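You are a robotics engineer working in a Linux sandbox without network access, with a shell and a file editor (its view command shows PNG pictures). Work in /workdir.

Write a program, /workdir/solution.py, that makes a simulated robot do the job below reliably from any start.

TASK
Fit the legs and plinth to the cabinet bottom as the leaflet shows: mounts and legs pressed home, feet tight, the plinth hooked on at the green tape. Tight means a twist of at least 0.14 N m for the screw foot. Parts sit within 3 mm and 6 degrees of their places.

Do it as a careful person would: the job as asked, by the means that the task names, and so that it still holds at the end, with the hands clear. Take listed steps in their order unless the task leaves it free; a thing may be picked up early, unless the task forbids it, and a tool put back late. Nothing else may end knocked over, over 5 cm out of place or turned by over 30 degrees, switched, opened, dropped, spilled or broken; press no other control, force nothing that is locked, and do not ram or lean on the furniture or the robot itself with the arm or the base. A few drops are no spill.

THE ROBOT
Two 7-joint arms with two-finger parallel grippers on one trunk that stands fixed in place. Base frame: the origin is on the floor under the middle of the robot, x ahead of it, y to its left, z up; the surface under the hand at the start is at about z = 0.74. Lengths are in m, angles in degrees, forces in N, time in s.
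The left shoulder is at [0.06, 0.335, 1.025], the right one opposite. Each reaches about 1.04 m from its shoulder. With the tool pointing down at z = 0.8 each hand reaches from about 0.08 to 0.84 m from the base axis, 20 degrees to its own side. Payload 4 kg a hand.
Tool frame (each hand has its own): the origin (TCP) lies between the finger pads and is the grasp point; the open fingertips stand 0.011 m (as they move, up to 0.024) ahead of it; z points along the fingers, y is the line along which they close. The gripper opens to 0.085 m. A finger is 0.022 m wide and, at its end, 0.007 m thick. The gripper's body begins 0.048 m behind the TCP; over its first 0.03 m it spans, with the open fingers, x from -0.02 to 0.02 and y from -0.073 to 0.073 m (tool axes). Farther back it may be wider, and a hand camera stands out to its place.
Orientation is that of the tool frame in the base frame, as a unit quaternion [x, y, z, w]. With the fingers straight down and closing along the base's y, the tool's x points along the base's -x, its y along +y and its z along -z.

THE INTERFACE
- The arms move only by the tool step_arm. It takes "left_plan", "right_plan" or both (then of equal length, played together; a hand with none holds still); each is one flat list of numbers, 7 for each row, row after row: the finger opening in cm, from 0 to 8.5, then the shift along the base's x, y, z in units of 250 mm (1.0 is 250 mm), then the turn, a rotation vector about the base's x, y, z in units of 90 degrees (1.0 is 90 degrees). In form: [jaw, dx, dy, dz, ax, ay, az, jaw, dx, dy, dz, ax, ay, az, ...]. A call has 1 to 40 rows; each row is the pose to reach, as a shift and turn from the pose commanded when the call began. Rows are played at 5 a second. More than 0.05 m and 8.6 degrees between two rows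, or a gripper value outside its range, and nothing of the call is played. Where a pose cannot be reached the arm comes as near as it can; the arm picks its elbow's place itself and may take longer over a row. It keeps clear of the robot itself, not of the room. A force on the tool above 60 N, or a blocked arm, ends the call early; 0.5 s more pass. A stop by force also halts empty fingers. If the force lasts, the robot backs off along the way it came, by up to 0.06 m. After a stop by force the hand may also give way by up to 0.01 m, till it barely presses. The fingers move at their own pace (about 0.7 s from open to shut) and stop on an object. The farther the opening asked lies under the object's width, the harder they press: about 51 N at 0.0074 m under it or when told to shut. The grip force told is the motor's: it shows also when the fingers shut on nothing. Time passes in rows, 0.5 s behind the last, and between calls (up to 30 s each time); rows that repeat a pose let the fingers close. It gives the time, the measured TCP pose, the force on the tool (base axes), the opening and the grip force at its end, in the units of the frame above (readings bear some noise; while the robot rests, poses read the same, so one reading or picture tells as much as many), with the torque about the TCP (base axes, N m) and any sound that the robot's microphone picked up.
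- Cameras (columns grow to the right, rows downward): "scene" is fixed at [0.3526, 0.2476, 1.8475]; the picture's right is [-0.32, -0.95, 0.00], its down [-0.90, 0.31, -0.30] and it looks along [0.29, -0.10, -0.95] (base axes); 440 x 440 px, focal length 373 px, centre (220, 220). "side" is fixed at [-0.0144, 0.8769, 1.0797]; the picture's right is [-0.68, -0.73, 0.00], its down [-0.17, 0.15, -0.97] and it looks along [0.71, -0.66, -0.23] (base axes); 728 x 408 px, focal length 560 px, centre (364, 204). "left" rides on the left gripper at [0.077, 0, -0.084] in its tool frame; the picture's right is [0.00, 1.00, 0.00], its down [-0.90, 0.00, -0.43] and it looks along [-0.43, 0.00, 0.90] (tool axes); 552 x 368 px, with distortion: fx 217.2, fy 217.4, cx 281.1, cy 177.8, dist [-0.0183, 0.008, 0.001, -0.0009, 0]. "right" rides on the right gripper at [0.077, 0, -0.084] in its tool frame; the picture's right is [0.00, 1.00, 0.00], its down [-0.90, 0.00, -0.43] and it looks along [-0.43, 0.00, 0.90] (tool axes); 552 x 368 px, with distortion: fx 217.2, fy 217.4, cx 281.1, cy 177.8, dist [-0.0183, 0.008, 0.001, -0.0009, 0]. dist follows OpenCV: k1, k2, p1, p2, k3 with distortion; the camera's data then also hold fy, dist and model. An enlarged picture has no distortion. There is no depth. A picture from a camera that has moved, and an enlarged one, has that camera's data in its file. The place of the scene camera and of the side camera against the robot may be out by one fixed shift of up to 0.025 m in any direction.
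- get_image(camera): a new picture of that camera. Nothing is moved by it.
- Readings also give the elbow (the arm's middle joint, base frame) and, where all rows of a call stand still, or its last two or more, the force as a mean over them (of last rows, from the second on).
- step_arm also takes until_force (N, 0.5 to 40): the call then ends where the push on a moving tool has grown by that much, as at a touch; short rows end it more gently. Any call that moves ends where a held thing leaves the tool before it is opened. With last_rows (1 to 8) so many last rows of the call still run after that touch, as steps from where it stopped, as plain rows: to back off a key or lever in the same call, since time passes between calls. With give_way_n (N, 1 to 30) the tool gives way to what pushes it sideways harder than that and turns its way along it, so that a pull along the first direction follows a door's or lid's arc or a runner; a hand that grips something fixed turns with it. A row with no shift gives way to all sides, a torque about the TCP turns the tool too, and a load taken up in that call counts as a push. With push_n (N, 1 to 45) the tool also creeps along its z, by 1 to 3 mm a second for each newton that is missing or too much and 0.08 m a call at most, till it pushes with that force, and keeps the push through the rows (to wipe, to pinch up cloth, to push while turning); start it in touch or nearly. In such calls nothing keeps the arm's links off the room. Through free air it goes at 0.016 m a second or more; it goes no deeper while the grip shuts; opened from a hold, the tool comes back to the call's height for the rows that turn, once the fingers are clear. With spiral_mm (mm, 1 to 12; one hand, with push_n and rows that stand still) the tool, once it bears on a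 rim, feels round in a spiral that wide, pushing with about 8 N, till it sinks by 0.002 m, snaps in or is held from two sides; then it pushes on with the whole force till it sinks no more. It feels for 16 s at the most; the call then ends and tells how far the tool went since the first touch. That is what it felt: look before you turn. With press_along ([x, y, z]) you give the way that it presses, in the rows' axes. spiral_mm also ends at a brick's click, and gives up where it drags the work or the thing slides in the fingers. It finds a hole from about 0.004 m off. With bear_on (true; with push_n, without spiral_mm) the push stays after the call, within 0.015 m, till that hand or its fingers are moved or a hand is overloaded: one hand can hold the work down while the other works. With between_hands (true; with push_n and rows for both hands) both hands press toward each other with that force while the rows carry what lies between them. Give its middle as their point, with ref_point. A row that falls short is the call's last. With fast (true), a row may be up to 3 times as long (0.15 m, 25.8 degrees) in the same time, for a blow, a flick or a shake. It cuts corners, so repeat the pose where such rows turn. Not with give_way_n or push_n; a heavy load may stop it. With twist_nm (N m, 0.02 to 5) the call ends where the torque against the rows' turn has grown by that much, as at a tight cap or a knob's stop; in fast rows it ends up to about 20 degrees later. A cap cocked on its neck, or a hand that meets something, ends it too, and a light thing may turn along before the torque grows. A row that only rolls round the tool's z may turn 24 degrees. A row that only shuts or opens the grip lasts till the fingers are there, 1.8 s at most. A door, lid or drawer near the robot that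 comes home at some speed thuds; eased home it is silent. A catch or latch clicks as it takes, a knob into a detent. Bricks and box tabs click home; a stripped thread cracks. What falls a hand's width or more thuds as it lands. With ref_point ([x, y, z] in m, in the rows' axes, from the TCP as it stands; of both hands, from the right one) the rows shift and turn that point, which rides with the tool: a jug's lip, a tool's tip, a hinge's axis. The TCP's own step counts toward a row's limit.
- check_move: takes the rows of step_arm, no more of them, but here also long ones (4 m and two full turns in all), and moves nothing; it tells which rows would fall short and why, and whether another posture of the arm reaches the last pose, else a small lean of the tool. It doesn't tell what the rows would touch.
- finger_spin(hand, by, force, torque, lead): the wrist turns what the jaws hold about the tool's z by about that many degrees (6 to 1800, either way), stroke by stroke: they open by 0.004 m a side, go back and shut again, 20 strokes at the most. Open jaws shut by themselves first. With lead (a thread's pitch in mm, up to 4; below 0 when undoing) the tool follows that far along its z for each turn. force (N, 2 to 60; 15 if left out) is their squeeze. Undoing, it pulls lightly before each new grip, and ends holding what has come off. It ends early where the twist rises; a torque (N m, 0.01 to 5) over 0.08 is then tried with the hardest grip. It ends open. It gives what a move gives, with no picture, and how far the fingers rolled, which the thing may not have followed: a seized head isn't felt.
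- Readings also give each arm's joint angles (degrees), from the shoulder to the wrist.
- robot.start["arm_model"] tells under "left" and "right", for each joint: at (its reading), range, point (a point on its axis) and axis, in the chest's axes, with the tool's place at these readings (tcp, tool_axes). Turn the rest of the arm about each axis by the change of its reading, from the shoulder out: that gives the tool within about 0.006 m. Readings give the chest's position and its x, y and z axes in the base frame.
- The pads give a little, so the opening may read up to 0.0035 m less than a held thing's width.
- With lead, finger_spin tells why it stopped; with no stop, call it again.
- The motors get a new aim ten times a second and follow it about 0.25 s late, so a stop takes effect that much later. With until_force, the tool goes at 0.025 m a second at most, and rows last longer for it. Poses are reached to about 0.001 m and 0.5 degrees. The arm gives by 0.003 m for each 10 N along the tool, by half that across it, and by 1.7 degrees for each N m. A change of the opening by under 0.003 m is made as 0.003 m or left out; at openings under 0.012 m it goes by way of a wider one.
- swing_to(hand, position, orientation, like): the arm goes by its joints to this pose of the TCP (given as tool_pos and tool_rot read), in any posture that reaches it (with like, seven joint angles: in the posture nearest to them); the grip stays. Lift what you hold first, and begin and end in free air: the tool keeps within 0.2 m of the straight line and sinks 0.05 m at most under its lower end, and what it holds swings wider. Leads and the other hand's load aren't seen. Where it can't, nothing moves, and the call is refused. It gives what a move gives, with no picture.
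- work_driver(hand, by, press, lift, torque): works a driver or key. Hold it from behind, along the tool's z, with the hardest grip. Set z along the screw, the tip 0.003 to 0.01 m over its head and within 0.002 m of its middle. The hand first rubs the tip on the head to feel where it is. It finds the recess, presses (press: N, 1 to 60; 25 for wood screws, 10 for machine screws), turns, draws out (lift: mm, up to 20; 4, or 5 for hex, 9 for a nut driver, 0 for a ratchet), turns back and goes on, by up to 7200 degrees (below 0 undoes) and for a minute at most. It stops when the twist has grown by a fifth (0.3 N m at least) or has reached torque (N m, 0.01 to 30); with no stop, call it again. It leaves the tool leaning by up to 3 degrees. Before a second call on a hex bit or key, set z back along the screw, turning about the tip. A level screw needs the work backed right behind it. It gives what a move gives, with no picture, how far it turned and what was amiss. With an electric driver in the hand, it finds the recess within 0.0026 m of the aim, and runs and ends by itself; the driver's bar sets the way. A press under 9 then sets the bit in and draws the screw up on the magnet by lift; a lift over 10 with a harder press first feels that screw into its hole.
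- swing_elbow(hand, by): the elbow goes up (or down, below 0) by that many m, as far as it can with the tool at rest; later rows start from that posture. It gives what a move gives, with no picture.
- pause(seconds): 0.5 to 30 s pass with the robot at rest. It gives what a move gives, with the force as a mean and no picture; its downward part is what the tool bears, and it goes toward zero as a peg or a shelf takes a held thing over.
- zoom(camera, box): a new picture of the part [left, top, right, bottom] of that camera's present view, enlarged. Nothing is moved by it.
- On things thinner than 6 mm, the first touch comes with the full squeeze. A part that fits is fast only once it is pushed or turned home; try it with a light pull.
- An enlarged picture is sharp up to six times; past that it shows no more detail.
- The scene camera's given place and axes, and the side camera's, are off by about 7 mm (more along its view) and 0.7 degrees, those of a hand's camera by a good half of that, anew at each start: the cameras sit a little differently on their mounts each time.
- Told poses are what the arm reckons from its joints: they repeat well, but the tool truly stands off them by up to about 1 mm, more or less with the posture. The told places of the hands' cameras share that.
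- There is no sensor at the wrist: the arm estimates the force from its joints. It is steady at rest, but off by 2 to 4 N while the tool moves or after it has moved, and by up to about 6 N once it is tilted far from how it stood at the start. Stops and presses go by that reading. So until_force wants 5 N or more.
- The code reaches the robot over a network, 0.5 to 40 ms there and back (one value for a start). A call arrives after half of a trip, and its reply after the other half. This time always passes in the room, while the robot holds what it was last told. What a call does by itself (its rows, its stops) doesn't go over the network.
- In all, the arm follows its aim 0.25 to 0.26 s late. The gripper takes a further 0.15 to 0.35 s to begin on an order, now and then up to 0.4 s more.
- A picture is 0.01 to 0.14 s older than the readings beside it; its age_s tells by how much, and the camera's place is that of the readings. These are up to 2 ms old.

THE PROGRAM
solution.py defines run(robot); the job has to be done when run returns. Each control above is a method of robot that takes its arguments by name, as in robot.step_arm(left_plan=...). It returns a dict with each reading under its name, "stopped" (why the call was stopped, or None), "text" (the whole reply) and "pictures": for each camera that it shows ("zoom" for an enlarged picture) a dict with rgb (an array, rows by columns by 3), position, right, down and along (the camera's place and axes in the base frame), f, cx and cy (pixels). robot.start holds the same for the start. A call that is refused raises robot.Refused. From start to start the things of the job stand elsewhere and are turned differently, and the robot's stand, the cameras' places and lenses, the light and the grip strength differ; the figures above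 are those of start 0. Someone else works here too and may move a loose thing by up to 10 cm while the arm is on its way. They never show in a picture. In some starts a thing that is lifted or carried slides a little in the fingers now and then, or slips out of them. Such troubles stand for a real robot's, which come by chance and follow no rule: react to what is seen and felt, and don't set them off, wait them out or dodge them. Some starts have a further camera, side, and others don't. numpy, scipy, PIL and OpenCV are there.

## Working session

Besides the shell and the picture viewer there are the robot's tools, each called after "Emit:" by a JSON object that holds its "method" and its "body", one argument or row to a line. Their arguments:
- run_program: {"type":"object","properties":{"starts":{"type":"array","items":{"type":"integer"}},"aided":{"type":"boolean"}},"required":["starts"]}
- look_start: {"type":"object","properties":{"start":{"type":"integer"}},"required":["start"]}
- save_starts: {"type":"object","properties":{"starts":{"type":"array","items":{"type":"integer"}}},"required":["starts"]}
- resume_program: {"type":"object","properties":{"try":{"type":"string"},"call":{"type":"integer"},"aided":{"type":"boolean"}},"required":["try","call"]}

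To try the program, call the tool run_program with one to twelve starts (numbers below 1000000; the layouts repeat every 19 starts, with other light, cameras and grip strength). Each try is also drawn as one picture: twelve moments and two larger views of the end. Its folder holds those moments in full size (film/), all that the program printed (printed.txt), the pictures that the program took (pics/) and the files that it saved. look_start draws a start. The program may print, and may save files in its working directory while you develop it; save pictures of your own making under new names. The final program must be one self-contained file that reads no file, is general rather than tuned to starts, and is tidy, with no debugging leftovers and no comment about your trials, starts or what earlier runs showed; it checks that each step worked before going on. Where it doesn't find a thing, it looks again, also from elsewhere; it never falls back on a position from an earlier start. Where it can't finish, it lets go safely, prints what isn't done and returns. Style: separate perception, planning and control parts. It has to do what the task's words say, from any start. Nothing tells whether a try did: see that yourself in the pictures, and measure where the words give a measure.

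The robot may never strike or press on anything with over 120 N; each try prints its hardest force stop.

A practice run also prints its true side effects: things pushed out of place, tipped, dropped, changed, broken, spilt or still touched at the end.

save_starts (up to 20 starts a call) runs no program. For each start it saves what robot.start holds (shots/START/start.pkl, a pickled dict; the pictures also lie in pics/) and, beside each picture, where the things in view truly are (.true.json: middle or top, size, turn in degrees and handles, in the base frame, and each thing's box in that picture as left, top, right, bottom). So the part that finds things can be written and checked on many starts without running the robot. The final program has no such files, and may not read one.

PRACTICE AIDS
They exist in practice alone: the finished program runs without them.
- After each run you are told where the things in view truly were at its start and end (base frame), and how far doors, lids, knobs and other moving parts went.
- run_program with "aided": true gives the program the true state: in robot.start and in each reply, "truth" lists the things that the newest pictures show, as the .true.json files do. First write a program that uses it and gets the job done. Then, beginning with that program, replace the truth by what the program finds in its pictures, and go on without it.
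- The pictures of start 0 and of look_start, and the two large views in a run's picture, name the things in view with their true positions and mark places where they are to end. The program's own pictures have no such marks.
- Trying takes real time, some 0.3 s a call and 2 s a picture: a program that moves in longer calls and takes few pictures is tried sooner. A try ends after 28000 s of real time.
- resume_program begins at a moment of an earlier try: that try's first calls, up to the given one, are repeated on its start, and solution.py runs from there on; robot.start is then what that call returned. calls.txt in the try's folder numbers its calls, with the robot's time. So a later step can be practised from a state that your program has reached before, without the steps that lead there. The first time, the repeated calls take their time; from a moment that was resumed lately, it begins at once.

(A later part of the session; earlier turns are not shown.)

```bash
cd /workdir && cat src/25_outline.py src/30_finding.py
```

```text
def ramp(value, low, high):
    return np.clip((value - low) / (high - low), 0, 1)


def warmth(colour):
    return np.log((colour[..., 0] + 6) / (colour[..., 2] + 6))


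def greyness(colour):
    """How much a colour is that of the dark grey parts, from 0 to 1."""
    green = np.log((colour[..., 1] + 6) / (colour[..., ::2].mean(axis=-1) + 6))
    return (ramp(warmth(colour), 0.42, 0.2) * ramp(warmth(colour), -0.55, -0.38)
            * ramp(colour.mean(axis=-1), 175, 145) * ramp(green, 0.22, 0.12))


def blueness(colour):
    return ramp(warmth(colour), -0.25, -0.5)


def grey_edge(inside, outside):
    whiter = ramp(outside.mean(axis=-1), 95, 130) * ramp(outside.mean(axis=-1) / (inside.mean(axis=-1) + 6), 1.3, 1.7)
    return greyness(inside) * np.maximum(ramp(warmth(outside) - warmth(inside), 0.12, 0.35), whiter)


def blue_edge(inside, outside):
    return ramp(warmth(inside), -0.1, -0.35) * ramp(warmth(outside) - warmth(inside), 0.15, 0.45) * (1 - blueness(outside))


def bright_edge(inside, outside):
    return ramp(inside[..., 2], 100, 150) * ramp(inside[..., 2] / (outside[..., 2] + 6), 1.1, 1.35)


def outline(view, pieces, pose, count=140):
    """Points on the silhouette of convex pieces (own frame), with outward normals in the picture."""
    hulls = []
    for vertices in pieces:
        pixels = view.project(apply(pose, vertices))
        order = hull_of(pixels)
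        step = np.roll(pixels[order], -1, axis=0) - pixels[order]
        hulls.append((vertices[order], pixels[order], step, unit(step[:, ::-1] * [1, -1])))
    spacing = sum(np.linalg.norm(hull[2], axis=1).sum() for hull in hulls) / count
    points, normals = [], []
    for index, (corners, _, step, normal) in enumerate(hulls):
        lengths = np.concatenate([[0], np.cumsum(np.linalg.norm(step, axis=1))])
        stations = np.interp(np.arange(spacing / 2, lengths[-1], spacing), lengths, np.arange(len(lengths)))
        side = np.minimum(stations.astype(int), len(step) - 1)
        own = corners[side] + (stations - side)[:, None] * (np.roll(corners, -1, axis=0) - corners)[side]
        pixels, free = view.project(apply(pose, own)), np.ones(len(own), bool)
        for other, (_, starts, _, outward) in enumerate(hulls):
            if other != index:
                free &= (pixels @ outward.T - np.sum(starts * outward, axis=1)).max(axis=1) > 1.0
        points.append(own[free])
        normals.append(normal[side][free])
    return np.vstack(points), np.vstack(normals)


def find_edges(view, pixels, normals, reach, edge_test):
    """For each pixel, how far along its normal the best edge lies, and how clear that edge is."""
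    offsets = np.arange(-reach - 5, reach + 6)
    profile = view.sample(view.colours, pixels[:, None] + offsets[:, None] * normals[:, None])
    inside = (profile[:, :-10] + profile[:, 1:-9] + profile[:, 2:-8]) / 3
    outside = (profile[:, 10:] + profile[:, 9:-1] + profile[:, 8:-2]) / 3
    change = np.linalg.norm(profile[:, 7:-3] - profile[:, 3:-7], axis=2)
    clarity = edge_test(inside, outside) * ramp(change, 3, 18)
    best = np.argmax(clarity * np.sqrt(change) * (1 - 0.5 * (offsets[5:-5] / reach) ** 2), axis=1)
    rows = np.arange(len(pixels))
    window = profile[rows[:, None], best[:, None] + np.arange(1, 10)]
    slope = np.einsum("nkc,nc->nk", np.diff(window, axis=1), unit(outside[rows, best] - inside[rows, best]))
    weight = np.maximum(slope - 0.25 * slope.max(axis=1, keepdims=True), 0) + 1e-9
    return offsets[5:-5][best] + weight @ np.arange(-3.5, 4) / weight.sum(axis=1), clarity[rows, best]


@dataclass
class Fit:
    pose: np.ndarray
    support: float
    seen: float


def fit_outline(views, pieces, edge_test, pose, spread, reach, axes=np.eye(3)):
    """Move a shape until its silhouette lies on the edges in the pictures.

    spread tells how far the pose may be off: three shifts and three turns (degrees) in the
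    given axes, about the shape's middle. Edges are first sought within reach (metres).
    support is the share of the unhidden outline that lies on an edge, seen the unhidden share.
    """
    spread = np.concatenate([spread[:3], np.radians(spread[3:])]) + 1e-6
    basis = np.kron(np.eye(2), axes)
    stiffness = basis @ np.diag(1 / spread ** 2) @ basis.T
    middle = np.vstack(pieces).mean(axis=0)
    travelled, support, seen = np.zeros(6), 0.0, 0.0
    for share in (1, 1, 0.6, 0.6, 0.35, 0.35, 0.2, 0.1, 0.05):
        normal_matrix, pull = stiffness.copy(), -stiffness @ travelled
        centre, tally = apply(pose, middle), np.zeros(3)
        for view in views:
            own, normals = outline(view, pieces, pose)
            points, scale = apply(pose, own), view.pixels_per_metre(centre)
            pixels = view.project(points)
            usable = view.shows(pixels)
            tally += [0, usable.sum(), len(usable)]
            if usable.sum() < 5:
                continue
            points, pixels, normals = points[usable], pixels[usable], normals[usable]
            span = int(np.clip(share * reach * scale, 3, 70))
            offsets, clarity = find_edges(view, pixels, normals, span, edge_test)
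            gradient = np.column_stack([np.sum((view.project(points + 1e-5 * axis) - pixels) * normals, axis=1) / 1e-5
                                        for axis in np.eye(3)])
            jacobian = np.hstack([gradient, np.cross(points - centre, gradient)])
            weights = clarity / (1 + (offsets / (0.35 * span)) ** 2) ** (1 if share > 0.5 else 2) / (1 + 0.05 * span) ** 2
            normal_matrix += jacobian.T @ (jacobian * weights[:, None])
            pull += jacobian.T @ (weights * offsets)
            tally[0] += np.sum((clarity > 0.25) & (abs(offsets) < max(1.5, 0.0006 * scale)))
        step = np.linalg.solve(normal_matrix, pull)
        travelled += step
        pose = shifted(turned(pose, nudge(step)[:3, :3], centre), step[:3])
        support, seen = tally[0] / max(tally[1], 1), tally[1] / max(tally[2], 1)
    return Fit(pose, support, seen)


def fingertip_landmarks(view, opening):
    """The two fingertips as landmarks for calibrate; the picture must show them against the panel."""
    tool = view.told @ inverse(CAMERA_IN_TOOL)
    pose = tool
    for reach, border in ((0.012, 0.0), (0.002, 0.0005)):
        view.hidden[:] = 0
        view.hide(linkage_pieces(opening), pose, border)
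        fit = fit_outline([view], pad_pieces(opening), grey_edge, pose, [0.006] * 3 + [0.3] * 3, reach)
        pose = fit.pose
    if fit.support < 0.7:
        return []
    tips = np.array([[0, side * opening / 2, fingertip(opening) - 0.005] for side in (-1, 1)])
    return list(zip(apply(inverse(CAMERA_IN_TOOL), tips), apply(inverse(view.pose) @ pose, tips)))
COLOUR = {MOUNT: greyness, LEG: greyness, FOOT: greyness, CLIP: blueness}
EDGE = {MOUNT: grey_edge, LEG: grey_edge, FOOT: grey_edge, CLIP: blue_edge, PLINTH: bright_edge}


def stitch(pictures, scale):
    """One large picture from a whole view (the first) and enlarged parts of it, with their exposure evened out."""
    whole = pictures[0]
    height, width = np.shape(whole["rgb"])[:2]
    large = dict(whole, f=whole["f"] * scale, cx=whole["cx"] * scale, cy=whole["cy"] * scale)
    canvas = None
    for picture in pictures:
        ratio = large["f"] / picture["f"]
        shift = [large[key] - 0.5 - ratio * (picture[key] - 0.5) for key in ("cx", "cy")]
        source = np.dstack([picture["rgb"], np.ones(np.shape(picture["rgb"])[:2])]).astype(np.float32)
        layer = cv2.warpAffine(source, np.column_stack([ratio * np.eye(2), shift]), (width * scale, height * scale))
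        inside = layer[..., 3] > 0.3
        colours = layer[inside][:, :3] / layer[inside][:, 3:]
        if canvas is None:
            canvas = layer[..., :3].copy()
        canvas[inside] = colours * canvas[inside].mean(axis=0, dtype=float) / colours.mean(axis=0, dtype=float)
    return dict(large, rgb=canvas)


def hide_parts(view, parts, border=0.002):
    for part in parts:
        view.hide([solid.vertices for solid in part.kind.solids], part.pose, border)


def screens(part, view, target):
    """Whether a part stands between the camera and a target part."""
    rays = view.eye + np.linspace(0, 1, 60)[:, None, None] * (apply(target.pose, target.kind.skin) - view.eye)
    return part.kind.distance(apply(inverse(part.pose), rays)).min() < 0.004


def hide_others(view, parts, target, border):
    """Rule out the parts that screen a target or could be mistaken for it."""
    hide_parts(view, [part for part in parts if EDGE[part.kind] is EDGE[target.kind] or screens(part, view, target)], border)


def disc(radius):
    return cv2.getStructuringElement(cv2.MORPH_ELLIPSE, (2 * int(radius) + 1,) * 2)


def patches(mask, opening, least_area):
    """Outlines of the patches of a mask that are wider than twice the opening and large enough (pixels)."""
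    mask = cv2.morphologyEx(mask.astype(np.uint8), cv2.MORPH_OPEN, disc(opening))
    contours = cv2.findContours(mask, cv2.RETR_EXTERNAL, cv2.CHAIN_APPROX_SIMPLE)[0]
    return [contour[:, 0] for contour in contours if cv2.contourArea(contour) > least_area]


def rectangle(view, patch, z):
    """(pose with x along its longer side, length, width) of the least rectangle round a patch at height z."""
    corners = cv2.boxPoints(cv2.minAreaRect(view.on_level(patch, z)[:, :2].astype(np.float32)))
    across, along = sorted([corners[1] - corners[0], corners[2] - corners[1]], key=np.linalg.norm)
    return frame([*corners.mean(axis=0), z], turn(UP, heading(along))), np.linalg.norm(along), np.linalg.norm(across)


def is_green(colour):
    return (colour[..., 1] > 1.25 * colour[..., 0]) & (colour[..., 1] > 1.1 * colour[..., 2])


def tape_share(view, panel):
    """How much of the strip between the two front holes of a panel at this pose is green."""
    strip = [[x, HOLES[0][1] + y, 0] for x in np.linspace(-0.045, 0.045, 19) for y in np.linspace(-0.02, 0.02, 9)]
    return np.mean(is_green(view.sample(view.colours, view.project(apply(panel, strip)))))


def find_panel(view, z, known=()):
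    """Pose of the panel's top at height z, with the green tape on its -y side. Known poses are tried as well."""
    whiteness, scale = cv2.blur(view.colours.min(axis=2), (3, 3)), view.scale_on(z)
    white, starts = np.percentile(whiteness, 98.5), list(known)
    tape = cv2.dilate((is_green(view.colours) & (view.colours[..., 1] > 0.55 * white)).astype(np.uint8), disc(0.006 * scale))
    for share in (0.6, 0.7, 0.8, 0.88, 0.95):
        for patch in patches((whiteness > share * white) | tape, 0.008 * scale, 0.04 * scale ** 2):
            pose, length, width = rectangle(view, patch, z)
            if np.allclose([width, length], 2 * PANEL.high[:2], rtol=0.1):
                starts += [pose @ frame(rotation=turn(UP, angle)) for angle in (90, -90)]
    fits = [fit_outline([view], [PANEL_TOP], bright_edge, pose, [0.01, 0.01, 0.01, 0, 0, 3], 0.012)
            for pose in starts if tape_share(view, pose) > 0.05]
    best = max(fits, key=lambda fit: fit.support, default=None)
    if best is None or best.support < 0.5:
        raise Trouble("the panel is not seen")
    return frame(view.on_level(view.project(best.pose[:3, 3]), z), best.pose[:3, :3])


def panel_white(view, panel):
    return np.median(view.sample(view.colours, view.project(apply(panel, circle(0.1, 0)))))


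def find_table(view, panel):
    """The part of the table top that the arms can reach: a block round the wood there."""
    scale, top = view.scale_on(panel[2, 3]), panel[2, 3] + PANEL.low[2]
    colours = cv2.blur(view.colours, (5, 5))
    wood = (warmth(colours) > 0.3) & (colours[..., 0] > 1.08 * colours[..., 1]) & (colours[..., 0] > 80)
    wood = wood & view.cover([WORK_AREA.vertices], frame(UP * panel[2, 3]))
    pixels = np.vstack(patches(wood, 0.012 * scale, 0.002 * scale ** 2)
                       + [view.project(apply(panel, PANEL_TOP)).astype(np.int32)])
    return Block(view.on_level(pixels, top)[:, :2], 0, top)


def ground_under(point, panel):
    """Height of the panel or the table under a point."""
    on_panel = np.all(abs(apply(inverse(panel), point)[:2]) < PANEL.high[:2])
    return panel[2, 3] + (0 if on_panel else PANEL.low[2])


def headings(kind, rest):
    """The turns about the upright in which a part lying in this way looks different."""
    if kind.round and abs(rest[2, 2]) > 0.99:
        return [0]
    return {LEG: range(0, 180, 12), CLIP: range(0, 360, 15)}.get(kind, range(0, 360, 30))


def guesses(view, likeness, seed, kind, rest, panel):
    """(score, pose) of the part lying in one way over the seed pixel, for each heading, best first."""
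    spot = view.on_level(seed, panel[2, 3])
    spot[2] = ground_under(spot, panel)
    scale = view.pixels_per_metre(spot)
    steps = np.linspace(-1, 1, 25) * scale * (0.048 if kind is LEG else 0.03)
    offsets = np.stack(np.meshgrid(steps, steps), axis=-1).reshape(-1, 1, 2)
    found = []
    for yaw in headings(kind, rest):
        pose = kind.resting(turn(UP, yaw) @ rest, spot)
        centre = apply(pose, np.vstack(kind.pieces).mean(axis=0))
        pose = shifted(pose, view.on_level(seed, centre[2]) - centre)
        points, normals = outline(view, kind.pieces, pose, 60)
        pixels, gap = view.project(apply(pose, points)) + offsets, 0.0025 * scale * normals
        inside, outside = view.sample(likeness, pixels - gap), view.sample(likeness, pixels + gap)
        shown = view.shows(pixels)
        scores = (shown * inside * (1 - 0.7 * outside) + 0.4 * ~shown).mean(axis=1)
        scores *= np.mean(np.sum((pixels - seed) * normals, axis=2) > 0, axis=1) > 0.75
        moved = view.on_level(seed + offsets[scores.argmax(), 0], centre[2]) - view.on_level(seed, centre[2])
        found.append((scores.max(), shifted(pose, moved)))
    return sorted(found, key=lambda guess: -guess[0])


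def fit_resting(views, kind, pose, reach):
    """Fit a part that lies on a level surface: it may be shifted and turned about the upright."""
    return fit_outline(views, kind.pieces, EDGE[kind], pose, [0.01, 0.01, 0.002 if kind is MOUNT else 0.0005, 0, 0, 10], reach)


def looks_plain(view, centre):
    """Whether the brightness is even round a point, as on a foot's disc and not on a mount's rim and hollow."""
    pixels = view.project(centre + np.vstack([circle(radius, 0) for radius in np.linspace(0.004, 0.018, 6)]))
    shown = view.shows(pixels)
    if shown.sum() < 30:
        return True
    values, basis = view.sample(view.colours, pixels).mean(axis=1)[shown], np.column_stack([pixels, shown])[shown]
    rest = values - basis @ np.linalg.lstsq(basis, values, rcond=None)[0]
    return np.mean(abs(rest)) < 0.032 * np.median(values)


def identify(view, likeness, seed, choices, panel):
    """The part that best explains the picture at the seed pixel, or None. choices: (kind, rest) pairs."""
    tries = [(score, kind, pose) for kind, rest in choices
             for score, pose in guesses(view, likeness, seed, kind, rest, panel)[:2]]
    top = max(score for score, _, _ in tries)
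    best, best_score = None, 0.6
    for score, kind, pose in tries:
        if score < max(0.4, 0.75 * top):
            continue
        fit = fit_resting([view], kind, pose, 0.006)
        score = fit.support * min(1, fit.seen / (0.75 if kind is LEG else 0.45)) * (1.05 if fit.pose[2, 2] > 0.99 else 1)
        if kind in (MOUNT, FOOT) and fit.pose[2, 2] > 0.8:
            score *= 1 if looks_plain(view, apply(fit.pose, kind.middle + 0.008 * UP)) == (kind is FOOT) else 0.65
        if score > best_score:
            best, best_score = Part(kind, fit.pose, score + 0.2 * fit.seen), score
    return best


def find_parts(view, area, choices, panel):
    """All parts of one colour in an area of the picture; each is then hidden in the view."""
    likeness = COLOUR[choices[0][0]](view.colours).astype(np.float32)
    scale = view.scale_on(panel[2, 3])
    mask = cv2.morphologyEx((likeness > 0.5).astype(np.uint8), cv2.MORPH_CLOSE, disc(0.002 * scale)) & area
    if choices[0][0] is CLIP:
        mask = cv2.morphologyEx(mask, cv2.MORPH_CLOSE, disc(0.018 * scale))
    depth = cv2.distanceTransform(mask & (view.hidden == 0), cv2.DIST_L2, 3) / scale
    depth[depth > 0.045] = 0
    found = []
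    for _ in range(40):
        row, column = np.unravel_index(depth.argmax(), depth.shape)
        if depth[row, column] < (0.009 if choices[0][0].round else 0.005):
            break
        part = identify(view, likeness, np.array([column, row], float), choices, panel)
        cv2.circle(depth, (int(column), int(row)), int(max(0.025, 1.5 * depth[row, column]) * scale), 0, -1)
        if part:
            found.append(part)
            hide_parts(view, [part], 0)
            depth[view.hidden > 0] = 0
    return found


def find_rack(view, mounts):
    """Pose of the top of the rack, from its row of mounts and empty holes; None if there is none."""
    places = np.array([mount.pose[:3, 3] for mount in mounts]).reshape(-1, 3)
    yaws, best, best_score = np.arange(0, 360, 1.0), None, 0.5
    for place, first in itertools.product(places, (0, 1)):
        holes = place + (np.arange(4) - first)[:, None] * RACK_PITCH * turn(UP, yaws)[:, None, :, 0]
        hole, wood = (view.sample(view.colours, view.project(holes[:, :, None] + circle(radius, 0, 12)))[..., 0]
                      for radius in (0.003, 0.015))
        nearest = np.linalg.norm((holes[:, :, None] - places)[..., :2], axis=-1).min(axis=-1)
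        scores = np.minimum(hole.mean(axis=-1) / (np.percentile(wood, 25, axis=-1) + 1), nearest / 0.015)
        scores = np.where(scores.max(axis=1) < 0.75, scores.mean(axis=1), 1)
        if scores.min() < best_score:
            best_score = scores.min()
            best = frame(holes[scores.argmin()].mean(axis=0), turn(UP, yaws[scores.argmin()]))
    return best


def find_plinth(view, area, panel):
    """The plinth in its stand, from its bright top edge; its hooks face the panel. None if not seen."""
    scale, white = view.scale_on(panel[2, 3]), panel_white(view, panel)
    bottom = panel[2, 3] + PANEL.low[2] - PLINTH_STAND.low[2]
    bright = (view.colours[..., 0] > 0.85 * white) & (view.colours[..., 2] > 0.68 * white) & (view.hidden == 0)
    best = None
    for patch in patches(bright & (cv2.dilate(area, disc(0.08 * scale)) > 0), 0.003 * scale, 0.002 * scale ** 2):
        top, length, _ = rectangle(view, patch, bottom + BOARD.high[2])
        if 0.2 < length < 0.33:
            fit = fit_resting([view], PLINTH, shifted(top, -BOARD.high[2] * UP), 0.02)
            if fit.support > (best.support if best else 0.6):
                facing = (panel[:3, 3] - fit.pose[:3, 3]) @ fit.pose[:3, 1] > 0
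                best = Part(PLINTH, fit.pose @ frame(rotation=turn(UP, 0 if facing else 180)), fit.support)
    return best


def find_signs(view, area, panel, least_width):
    """Blocks over the pale things on the table, such as the leaflet; each is then hidden in the view."""
    scale, table = view.scale_on(panel[2, 3]), panel[2, 3] + PANEL.low[2]
    pale = (abs(warmth(view.colours)) < 0.33) & (view.colours.mean(axis=2) > 0.45 * panel_white(view, panel))
    pale = cv2.morphologyEx((pale & (view.hidden == 0)).astype(np.uint8), cv2.MORPH_CLOSE, disc(0.003 * scale))
    pale &= area & (1 - cv2.dilate(view.cover([PANEL.vertices], panel), disc(0.006 * scale)))
    signs = []
    for patch in patches(pale, 0.003 * scale, 0.0012 * scale ** 2):
        corners = view.on_level(patch, table)[:, :2].astype(np.float32)
        width = min(cv2.minAreaRect(corners)[1])
        if width > least_width and cv2.contourArea(corners) > 0.7 * cv2.contourArea(corners[hull_of(corners)]):
            signs.append(Block(cv2.approxPolyDP(corners[hull_of(corners)], 0.004, True)[:, 0], table, table + 0.03 + 1.2 * width))
            cv2.fillConvexPoly(view.hidden, patch[hull_of(patch)], 1)
    return signs


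def seam_clarity(view, pose):
    """How far a dark ring stands out of the noise where the thread of a leg at this pose would end."""
    radius, length = LEG.solids[0].radius, LEG.solids[0].top
    depths = np.arange(0.005, 0.034, 0.0001)
    rim = turn(UP, heading(apply(inverse(pose), view.eye)) + np.linspace(-65, 65, 60)) @ (radius * X)
    pixels = view.project(apply(pose, rim[:, None] + (length - depths)[:, None] * UP))
    usable = view.shows(pixels).all(axis=1)
    if usable.sum() < 20:
        return 0.0
    values = np.log(view.sample(view.colours, pixels[usable]).mean(axis=2) + 5).mean(axis=0)
    dips = gaussian_filter1d(values, 10) - gaussian_filter1d(values, 1.5)
    near = abs(depths - THREAD_LENGTH) < 0.002
    return dips[near].max() / (dips[~near][10:-10].std() + 3e-4)


def reversed_leg(pose):
    return pose @ turned(np.eye(4), turn(X, 180), LEG.middle)


def refind(view, part, panel):
    """The part as it lies at or close by its known place, turned as little as may be; None if it is not there."""
    kind = part.kind
    if kind is PLINTH:
        fit = fit_resting([view], kind, part.pose, 0.008)
        return Part(kind, fit.pose, fit.support) if fit.support > 0.6 and fit.seen > 0.15 else None
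    rests = [rest for rest in kind.rests if abs(angle_between(rest[:, 2], UP) - angle_between(part.pose[:3, 2], UP)) < 35]
    likeness = COLOUR[kind](view.colours).astype(np.float32)
    found = identify(view, likeness, view.project(part.middle), [(kind, rest) for rest in rests or kind.rests], panel)
    if found and kind.round:
        axis = found.pose[:3, 2] * (np.sign(found.pose[:3, 2] @ part.pose[:3, 2]) if kind is LEG else 1)
        rotation = alignment(part.pose[:3, 2], axis) @ part.pose[:3, :3]
        found.pose = frame(found.middle - rotation @ kind.middle, rotation)
    return found


def find_seated(view, kind, seat):
    """The pose of a part on its seat or a little above it, a clip's in any turn; None if it is not seen there."""
    starts = [frame(rotation=turn(UP, yaw)) for yaw in range(0, 360, 20)] if kind is CLIP else frame([0 * UP, 0.009 * UP])
    spread = [0.005, 0.003, 0.002, 0, 0, 2] if kind is PLINTH else [0.001, 0.001, 0.001 if kind is CLIP else 0.004, 0, 0, 10]
    best = max((fit_outline([view], kind.pieces, EDGE[kind], seat @ start, spread, 0.008) for start in starts),
               key=lambda fit: fit.support)
    if best.support < 0.55 or best.seen < 0.25 or kind is CLIP and not view.shows(view.project(apply(best.pose, [SLOT]))).all():
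        return None
    if kind is PLINTH:
        return best.pose
    return frame([*seat[:2, 3], max(best.pose[2, 3], seat[2, 3])], (seat if kind.round else best.pose)[:3, :3])


def find_held(view, kind, grasp):
    """A held part's pose in the tool frame, starting from where it is believed to be; None if it is not seen."""
    tool, best = view.told @ inverse(CAMERA_IN_TOOL), None
    for pitch, play, reach in ((0, 0.05, 0.003), (0, 6, 0.015), (-15, 6, 0.015), (15, 6, 0.015), (-35, 6, 0.015), (35, 6, 0.015)):
        start = tool @ turned(grasp, turn(Y, pitch), 0.01 * UP)
        spread = [0.004, 0.0005, 0.004, 0.2, play, 3 if kind is CLIP else 0.2]
        fit = fit_outline([view], kind.pieces, EDGE[kind], start, spread, reach, tool[:3, :3])
        if fit.seen > 0.1 and fit.support > (best.support + 0.1 if best else 0.55):
            best = fit
        if best and best.support > 0.85:
            break
    return inverse(tool) @ best.pose if best else None
```

```bash
cd /workdir && cat src/35_bench.py src/40_kinematics.py src/60_control.py
```

```text
class Bench:
    """What is known of the table: the panel, the parts fitted to it, the loose parts and the fixtures."""

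    def __init__(self, panel):
        self.panel = panel
        self.fitted = {}
        self.loose = []
        self.signs = []
        self.table = self.rack = self.stand = None

    def seat(self, kind, hole):
        return self.panel @ frame(HOLES[hole]) @ SEATS[kind]

    def record(self, kind, hole, pose=None):
        """Note a part as being on the panel: on its seat, or at the pose where it was measured."""
        self.fitted[kind, hole] = inverse(self.panel) @ (self.seat(kind, hole) if pose is None else pose)

    def part_at(self, kind, hole):
        return Part(kind, self.panel @ self.fitted[kind, hole])

    @contextlib.contextmanager
    def loosened(self, kind, hole):
        """Count a fitted part as loose for a while, so that it can be gripped."""
        part = self.part_at(kind, hole)
        del self.fitted[kind, hole]
        self.loose.append(part)
        try:
            yield part
        finally:
            self.loose = [other for other in self.loose if other is not part]
            self.record(kind, hole, part.pose)

    def parts(self, without=None, but_hole=None):
        """All known parts, save one loose part or those at one hole."""
        fitted = [self.part_at(kind, hole) for kind, hole in self.fitted if hole != but_hole or kind is PLINTH]
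        return [part for part in self.loose if part is not without] + fitted

    def surfaces(self):
        return [(TABLE, self.panel), (PANEL, self.panel)]

    def things(self, without=None, but_hole=None):
        """(solid, pose) of all that stands on the table or the panel, save one loose part or those at one hole."""
        solids = [(solid, part.pose) for part in self.parts(without, but_hole) for solid in part.kind.solids]
        solids += [(solid, pose) for solid, pose in ((RACK, self.rack), (PLINTH_STAND, self.stand)) if pose is not None]
        return solids + [(sign, np.eye(4)) for sign in self.signs]

    def missing(self, *kinds):
        return sum(kind.count for kind in kinds) - sum(part.kind in kinds for part in self.parts())

    def station(self, hole):
        """Points round a hole, and round the top of what stands in it."""
        top = max([0] + [self.part_at(*place).vertices[:, 2].max() - self.panel[2, 3] for place in self.fitted if place[1] == hole])
        return apply(self.panel, HOLES[hole] + np.vstack([circle(0.018, top, 12), circle(0.02, 0, 4)]))

    def survey(self, view):
        """Find the panel and everything loose afresh in a view of the whole table.

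        A part that was known and is now seen nowhere is taken to lie hidden where it was.
        """
        panel = find_panel(view, self.panel[2, 3], [self.panel])
        earlier, self.panel, self.loose = self.loose, panel, []
        self.table = find_table(view, panel)
        area = view.over(self.table)
        hide_parts(view, self.parts())
        self.signs = find_signs(view, area, panel, 0.1)
        plinth = find_plinth(view, area, panel) if self.missing(PLINTH) else None
        if plinth:
            self.loose.append(plinth)
            self.stand = plinth.pose
            view.hide([BOARD.vertices], plinth.pose, 0)
        self.gather(view)
        rack = find_rack(view, [part for part in self.loose if part.kind is MOUNT])
        self.rack = self.rack if rack is None else rack
        self.signs += find_signs(view, area, panel, 0)
        for part in earlier:
            if self.missing(part.kind) and all(np.linalg.norm(part.middle - new.middle) > 0.03 for new in self.loose):
                self.loose.append(part)

    def gather(self, view):
        """Add the missing small parts that a view shows, trying first the ways in which parts are laid out."""
        area = view.over(self.table)
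        view.hidden |= 1 - cv2.erode(area, disc(2))
        for family, ways in itertools.product(((CLIP,), (MOUNT, LEG, FOOT)), ("laid_out", "rests")):
            choices = [(kind, rest) for kind in family if self.missing(kind) for rest in getattr(kind, ways)]
            hidden = view.hidden.copy()
            found = find_parts(view, area, choices, self.panel) if choices else []
            view.hidden = hidden
            for part in sorted(found, key=lambda part: -part.support):
                if self.missing(part.kind):
                    self.loose.append(part)
                    hide_parts(view, [part], 0)

    def sight(self, view, hole):
        """Shift the panel to where a close view shows one hole or what stands in it; False if that is not seen."""
        pieces = [apply(self.fitted[kind, hole], piece) for kind in (MOUNT, LEG, FOOT) if (kind, hole) in self.fitted
                  for piece in kind.pieces]
        if pieces:
            clips = [self.part_at(CLIP, hole)] if (CLIP, hole) in self.fitted else []
            hide_others(view, self.parts(but_hole=hole) + clips, Part(LEG, self.seat(LEG, hole)), 0.002)
            fit = fit_outline([view], pieces, grey_edge, self.panel, [0.005, 0.005, 0, 0, 0, 0], 0.008)
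            seen = fit.pose if fit.support > 0.6 and fit.seen > 0.2 else None
        else:
            pixel = dict(match_holes(view, self.panel, 0.02)).get(hole)
            seen = None if pixel is None else shifted(
                self.panel, view.on_level(pixel, self.panel[2, 3]) - apply(self.panel, HOLES[hole]))
        if seen is not None:
            self.panel = seen
        return seen is not None
# ======================================================================================
# Planning
# ======================================================================================

class ArmModel:
    """Kinematics of one arm: where its joints put the tool, and which poses it reaches well."""

    SWIVELS = np.array([-45, -20, 0, 20, 45])

    def __init__(self, model, chest):
        points = apply(chest, np.array(model["point"]))
        axes = unit(np.array(model["axis"]) @ chest[:3, :3].T)
        tool = chest @ frame(model["tcp"], Rotation.from_matrix(np.array(model["tool_axes"]).T).as_matrix())
        for joint in reversed(range(7)):
            undo = turned(np.eye(4), turn(axes[joint], -model["at"][joint]), points[joint])
            points[joint + 1:] = apply(undo, points[joint + 1:])
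            axes[joint + 1:] = axes[joint + 1:] @ undo[:3, :3].T
            tool = undo @ tool
        self.points, self.axes, self.tool = points, axes, tool
        self.limits = np.array(model["range"])
        self.signs = np.sign([axis[1 if joint % 2 else 2] for joint, axis in enumerate(axes)])
        self.shoulder = np.array([points[0, 0], points[0, 1], points[1, 2]])
        self.upper, self.fore = points[3, 2] - points[1, 2], points[5, 2] - points[3, 2]
        self.hand = tool[2, 3] - points[5, 2]
        self.outward = np.sign(self.shoulder[1])

    def forward(self, joints):
        """Tool poses and the places of the seven joints, for a stack of joint angles."""
        pose, places = frame(np.zeros((len(joints), 3))), []
        for joint in range(7):
            places.append(apply(pose, self.points[joint]))
            pose = pose @ turned(np.eye(4), turn(self.axes[joint], joints[:, joint]), self.points[joint])
        return pose @ self.tool, np.stack(places, axis=1)

    def postures(self, poses):
        """Approximate joint angles (poses x options x 7) and how strained each option is."""
        wrist = poses[:, :3, 3] - self.hand * poses[:, :3, 2] - self.shoulder
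        span = np.linalg.norm(wrist, axis=1)
        length = np.clip(span, 0.2, self.upper + self.fore - 1e-4)
        along = unit(wrist)
        above = unit(UP - along * along[:, 2:])
        foot = (self.upper ** 2 - self.fore ** 2 + length ** 2) / (2 * length)
        rise = np.sqrt(np.maximum(self.upper ** 2 - foot ** 2, 0))
        options, strains = [], []
        for swivel in self.SWIVELS:
            side = np.cos(np.radians(swivel)) * above + np.sin(np.radians(swivel)) * np.cross(above, along)
            elbow = along * foot[:, None] + side * rise[:, None]
            q1, q2 = heading(elbow), angle_between(elbow, UP)
            base = turn(UP, q1) @ turn(Y, q2)
            forearm = np.einsum("nji,nj->ni", base, along * length[:, None] - elbow)
            q3, q4 = heading(forearm), angle_between(forearm, UP)
            base = base @ turn(UP, q3) @ turn(Y, q4)
            rest = np.swapaxes(base, 1, 2) @ poses[:, :3, :3] @ self.tool[:3, :3].T
            q5, q6 = heading(rest[:, :, 2]), angle_between(rest[:, :, 2], UP)
            q7 = np.degrees(np.arctan2(rest[:, 2, 1], -rest[:, 2, 0]))
            for wrist_angles in ((q5, q6, q7), (q5 + 180, -q6, q7 + 180)):
                joints = wrapped(np.column_stack([q1, q2, q3, q4, *wrist_angles]) * self.signs)
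                options.append(joints)
                strains.append(self._strain(joints, span) + 0.3 * ((swivel * self.outward - 10) / 45) ** 2)
        return np.stack(options, axis=1), np.stack(strains, axis=1)

    def _strain(self, joints, span):
        room = np.minimum(joints - self.limits[:, 0], self.limits[:, 1] - joints)
        room[:, 3] = self.limits[3, 1] - joints[:, 3]
        slack = self.upper + self.fore - span
        strain = np.sum(np.maximum(1 - room / [30, 20, 30, 12, 70, 15, 45], 0) ** 2, axis=1)
        strain += 1.5 * np.maximum(1 - slack / 0.05, 0) ** 2 + 0.3 * np.maximum(1 - abs(joints[:, 5]) / 20, 0)
        strain += 0.3 * (joints[:, 4] / 120) ** 2
        return np.where((room.min(axis=1) > 4) & (slack > 0.004), strain, np.inf)

    def strain(self, poses):
        """The least strain with which each pose is reached; infinite where it is not."""
        return self.postures(poses)[1].min(axis=1)

    def refine(self, joints, pose):
        """Joint angles near the given ones that put the tool exactly at the pose."""
        joints = joints.copy()
        for _ in range(6):
            tools = self.forward(joints + np.vstack([np.zeros(7), 0.1 * np.eye(7)]))[0]
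            spin = np.radians(rotation_vector(tools[:, :3, :3] @ pose[:3, :3].T))
            errors = np.column_stack([tools[:, :3, 3] - pose[:3, 3], 0.3 * spin])
            jacobian = (errors[1:] - errors[0]).T / 0.1
            joints -= jacobian.T @ np.linalg.solve(jacobian @ jacobian.T + 2e-8 * np.eye(6), errors[0])
        return np.clip(joints, self.limits[:, 0], self.limits[:, 1])

    def ranked_postures(self, pose, now):
        """Joint angles for one pose, the easiest to take from the present ones first."""
        options, strains = self.postures(pose[None])
        cost = strains[0] + abs(options[0] - now).max(axis=1) / 250
        return [self.refine(options[0, i], pose) for i in np.argsort(cost)[:4] if np.isfinite(cost[i])]
# ======================================================================================
# Control
# ======================================================================================

WIDE_OPEN = 0.085
SQUEEZE = 0.010
COMPLIANCE = np.array([0.00015, 0.00015, 0.0003])
PRESS_HOME = 45
PRESS_LIGHTLY = 10


class Camera:
    """One camera with its calibration; it takes enlarged pictures, which have no distortion."""

    def __init__(self, robot, name):
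        self.robot, self.name, self.first = robot, name, robot.start["pictures"][name]
        self.size = np.array(np.shape(self.first["rgb"])[1::-1], float)
        self.correction, self.balance = np.eye(4), np.ones(3)

    def picture(self, middle, magnification):
        half = self.size / 2 / magnification
        middle = np.clip(middle, half, self.size - half)
        return self.robot.zoom(camera=self.name, box=np.concatenate([middle - half, middle + half]).tolist())["pictures"]["zoom"]

    def close_up(self, told, points, margin):
        """A view that shows the points with a margin (metres) round them."""
        local = apply(inverse(told @ self.correction), points)
        depth = np.maximum(local[:, 2:], 0.03)
        low, high = (np.clip(self.first["f"] * (local[:, :2] + side * margin) / depth + [self.first["cx"], self.first["cy"]],
                             0, self.size) for side in (-1, 1))
        low, high = low.min(axis=0), high.max(axis=0)
        picture = self.picture((low + high) / 2, np.clip(np.min(self.size / (high - low + 1)), 1, 6))
        return View(picture, told, self.correction, self.balance)

    def overview(self):
        """All that a fixed camera sees, at twice its resolution."""
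        tiles = [self.picture(self.size * corner, 2) for corner in itertools.product((0.25, 0.75), repeat=2)]
        return View(stitch([self.picture(self.size / 2, 1), *tiles], 2), camera_pose(self.first), self.correction, self.balance)


class Hand:
    """One arm with its gripper and camera."""

    def __init__(self, robot, name, readings):
        self.robot, self.name, self.readings = robot, name, readings
        chest = frame(readings["chest position"], np.array(readings["chest axes"]).T)
        self.arm = ArmModel(robot.start["arm_model"][name], chest)
        self.camera = Camera(robot, name)
        self.home = frame([0.25, 0.68 * self.arm.outward, 1.08], leaning(50 * self.arm.outward, 0))
        self.jaw, self.load, self.snapped = WIDE_OPEN, None, False

    def _read(self, key):
        return np.array(self.readings[f"{self.name}_{key}"], float)

    @property
    def pose(self):
        return frame(self._read("tool_pos"), Rotation.from_quat(self._read("tool_rot")).as_matrix())

    @property
    def joints(self):
        return self._read("joint angles")

    @property
    def width(self):
        return float(self._read("width"))

    def holds(self):
        return self.load is not None and abs(self.width - self.load.width) < SQUEEZE / 2

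    @property
    def held(self):
        return Part(self.load.kind, self.pose @ self.load.grasp)

    def spheres(self):
        spheres = hand_spheres(max(self.width, self.jaw))
        return spheres if self.load is None else np.vstack([spheres, skin_spheres(self.load.kind, self.load.grasp)])

    def view(self, points, margin=0.015):
        """A close view of some points, in which the gripper is ruled out."""
        view = self.camera.close_up(self.pose @ CAMERA_IN_TOOL, points, margin)
        view.hide(pad_pieces(self.width) + linkage_pieces(self.width), self.pose, 0.001)
        return view

    def _call(self, tool, **arguments):
        try:
            reply = getattr(self.robot, tool)(**arguments)
        except self.robot.Refused as refusal:
            raise Trouble(f"{tool} was refused: {refusal}") from None
        self.readings.update(reply)
        self.snapped |= "heard: snap" in reply["text"]
        return reply

    def _plan(self, poses):
        """The rows that lead through the poses from where the tool is."""
        spins = rotation_vector(poses[:, :3, :3] @ self.pose[:3, :3].T)
        for row in range(1, len(spins)):
            spins[row] = min(spins[row], spins[row] - 360 * unit(spins[row]), key=lambda s: np.linalg.norm(s - spins[row - 1]))
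        rows = np.column_stack([np.full(len(poses), 100 * self.jaw), (poses[:, :3, 3] - self.pose[:3, 3]) / 0.25, spins / 90])
        return {f"{self.name}_plan": rows.ravel().tolist()}

    def play(self, poses, **options):
        reply = self._call("step_arm", **self._plan(np.asarray(poses)), **options)
        if self.load and not self.holds():
            raise Trouble(f"the {self.load.kind.name} slipped out of the fingers")
        return reply

    def open_to(self, opening):
        self.jaw, self.load, self.snapped = min(opening, WIDE_OPEN), None, False
        self.play([self.pose])

    def grip(self, width):
        """Shut the fingers hard on a thing of this width, and check that they found it."""
        self.open_to(width - SQUEEZE)
        if abs(self.width - width) > 0.004:
            raise Trouble("the fingers did not find the part")

    def move(self, *waypoints, step=0.035):
        """Go through free air on straight ways."""
        poses = along([self.pose, *waypoints], step)
        for first in range(0, len(poses), 16):
            rows = poses[first:first + 16]
            stopped = self.play(rows)["stopped"]
            if not self.is_at(rows[-1]) and (not stopped or "left the tool" in stopped):
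                stopped = self.play(along([self.pose, rows[-1]], step)[:16])["stopped"]
            if stopped or not self.is_at(rows[-1]):
                raise Trouble(f"the {self.name} hand did not arrive: {stopped or 'out of reach'}")

    def is_at(self, pose):
        return np.all(np.less(offset(self.pose, pose), (0.003, 2)))

    def feel(self, pose, force=8, step=0.005):
        """Go straight to a pose unless something is touched; returns how far short of it the tool stands."""
        self.play(along([self.pose, pose], step, 3)[:40], until_force=force)
        return offset(self.pose, pose)[0]

    def close_in(self, pose):
        """Bring the open fingers round a part, gently."""
        self.move(backed(pose, 0.05))
        if self.feel(pose) > 0.002:
            raise Trouble("something is in the fingers' way")

    def seek(self, radius):
        """Feel round in a spiral (radius in mm) until what is held sinks into an opening."""
        self.play([self.pose] * 5, push_n=PRESS_LIGHTLY, spiral_mm=radius, press_along=[0, 0, -1])

    def press(self):
        """Push firmly straight down, harder still if nothing snaps home, and ease off again."""
        free = self._read("wrist_force")
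        self.play([self.pose] * 12, push_n=PRESS_HOME, press_along=[0, 0, -1])
        if not self.snapped:
            self.play([shifted(self.pose, -0.0003 * row * UP) for row in range(1, 9)])
        axes = self.pose[:3, :3]
        give = axes @ (COMPLIANCE * (axes.T @ (self._read("wrist_force") - free)))
        self.play([shifted(self.pose, share * give) for share in (0.5, 1)])

    def twist(self, stroke, torque, left):
        """Turn what is gripped clockwise down its thread, slowly if that ends within the angle left.

        Returns the angle turned, and whether the torque stopped the hand.
        """
        start = self.pose
        poses = stroke[1:] if left > offset(stroke[0], stroke[-1])[1] + 30 else along(stroke, 0.05, 2.6)[:40]
        angles = np.array([offset(pose, stroke[0])[1] for pose in poses])
        poses = shifted(poses, -np.outer(angles / 360 * THREAD_PITCH, UP))[angles < max(left, 0) + 20]
        stopped = self.play(poses, twist_nm=torque)["stopped"]
        return offset(self.pose, start)[1], bool(stopped)

    def can_follow(self, waypoints):
        poses = along([self.pose, *waypoints], 0.02, 5)
        poses = poses[np.unique(np.linspace(0, len(poses) - 1, 40).round().astype(int))]
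        return f"{self.name} hand would fall short" not in self._call("check_move", **self._plan(poses))

    def swing(self, pose, like):
        """Go by the joints to a pose, in the posture nearest to the given joint angles."""
        reply = self._call("swing_to", hand=self.name, position=pose[:3, 3].tolist(), like=like.tolist(),
                           orientation=Rotation.from_matrix(pose[:3, :3]).as_quat().tolist())
        if reply["stopped"]:
            raise Trouble(f"the {self.name} arm was stopped: {reply['stopped']}")

    def _glide(self, bench, end, onward=()):
        """Take the first clear path to a pose from which the arm can also go onward; False if there is none."""
        for path in itertools.islice(plan_paths(bench, self.arm, self.joints, self.pose, end, self.spheres()), 4):
            if self.can_follow([*path, *onward]):
                self.move(*path)
                return True
        return False

    def travel(self, bench, end, onward=()):
        """Go to a pose clear of all that is known, changing the arm's posture aloft if need be."""
        if self._glide(bench, end, onward):
            return
        if self._glide(bench, plan_aloft(self.arm, self.pose)):
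            for posture in self.arm.ranked_postures(end, self.joints):
                with contextlib.suppress(Trouble):
                    self.swing(plan_aloft(self.arm, end), posture)
                if self._glide(bench, end, onward):
                    return
        raise Trouble(f"the {self.name} hand finds no way")

    def park(self, bench=None):
        """Get out of the scene camera's view and the other hand's way."""
        if self.is_at(self.home):
            return
        if bench is None:
            self.swing(self.home, self.arm.ranked_postures(self.home, self.joints)[0])
        else:
            self.travel(bench, self.home)
```

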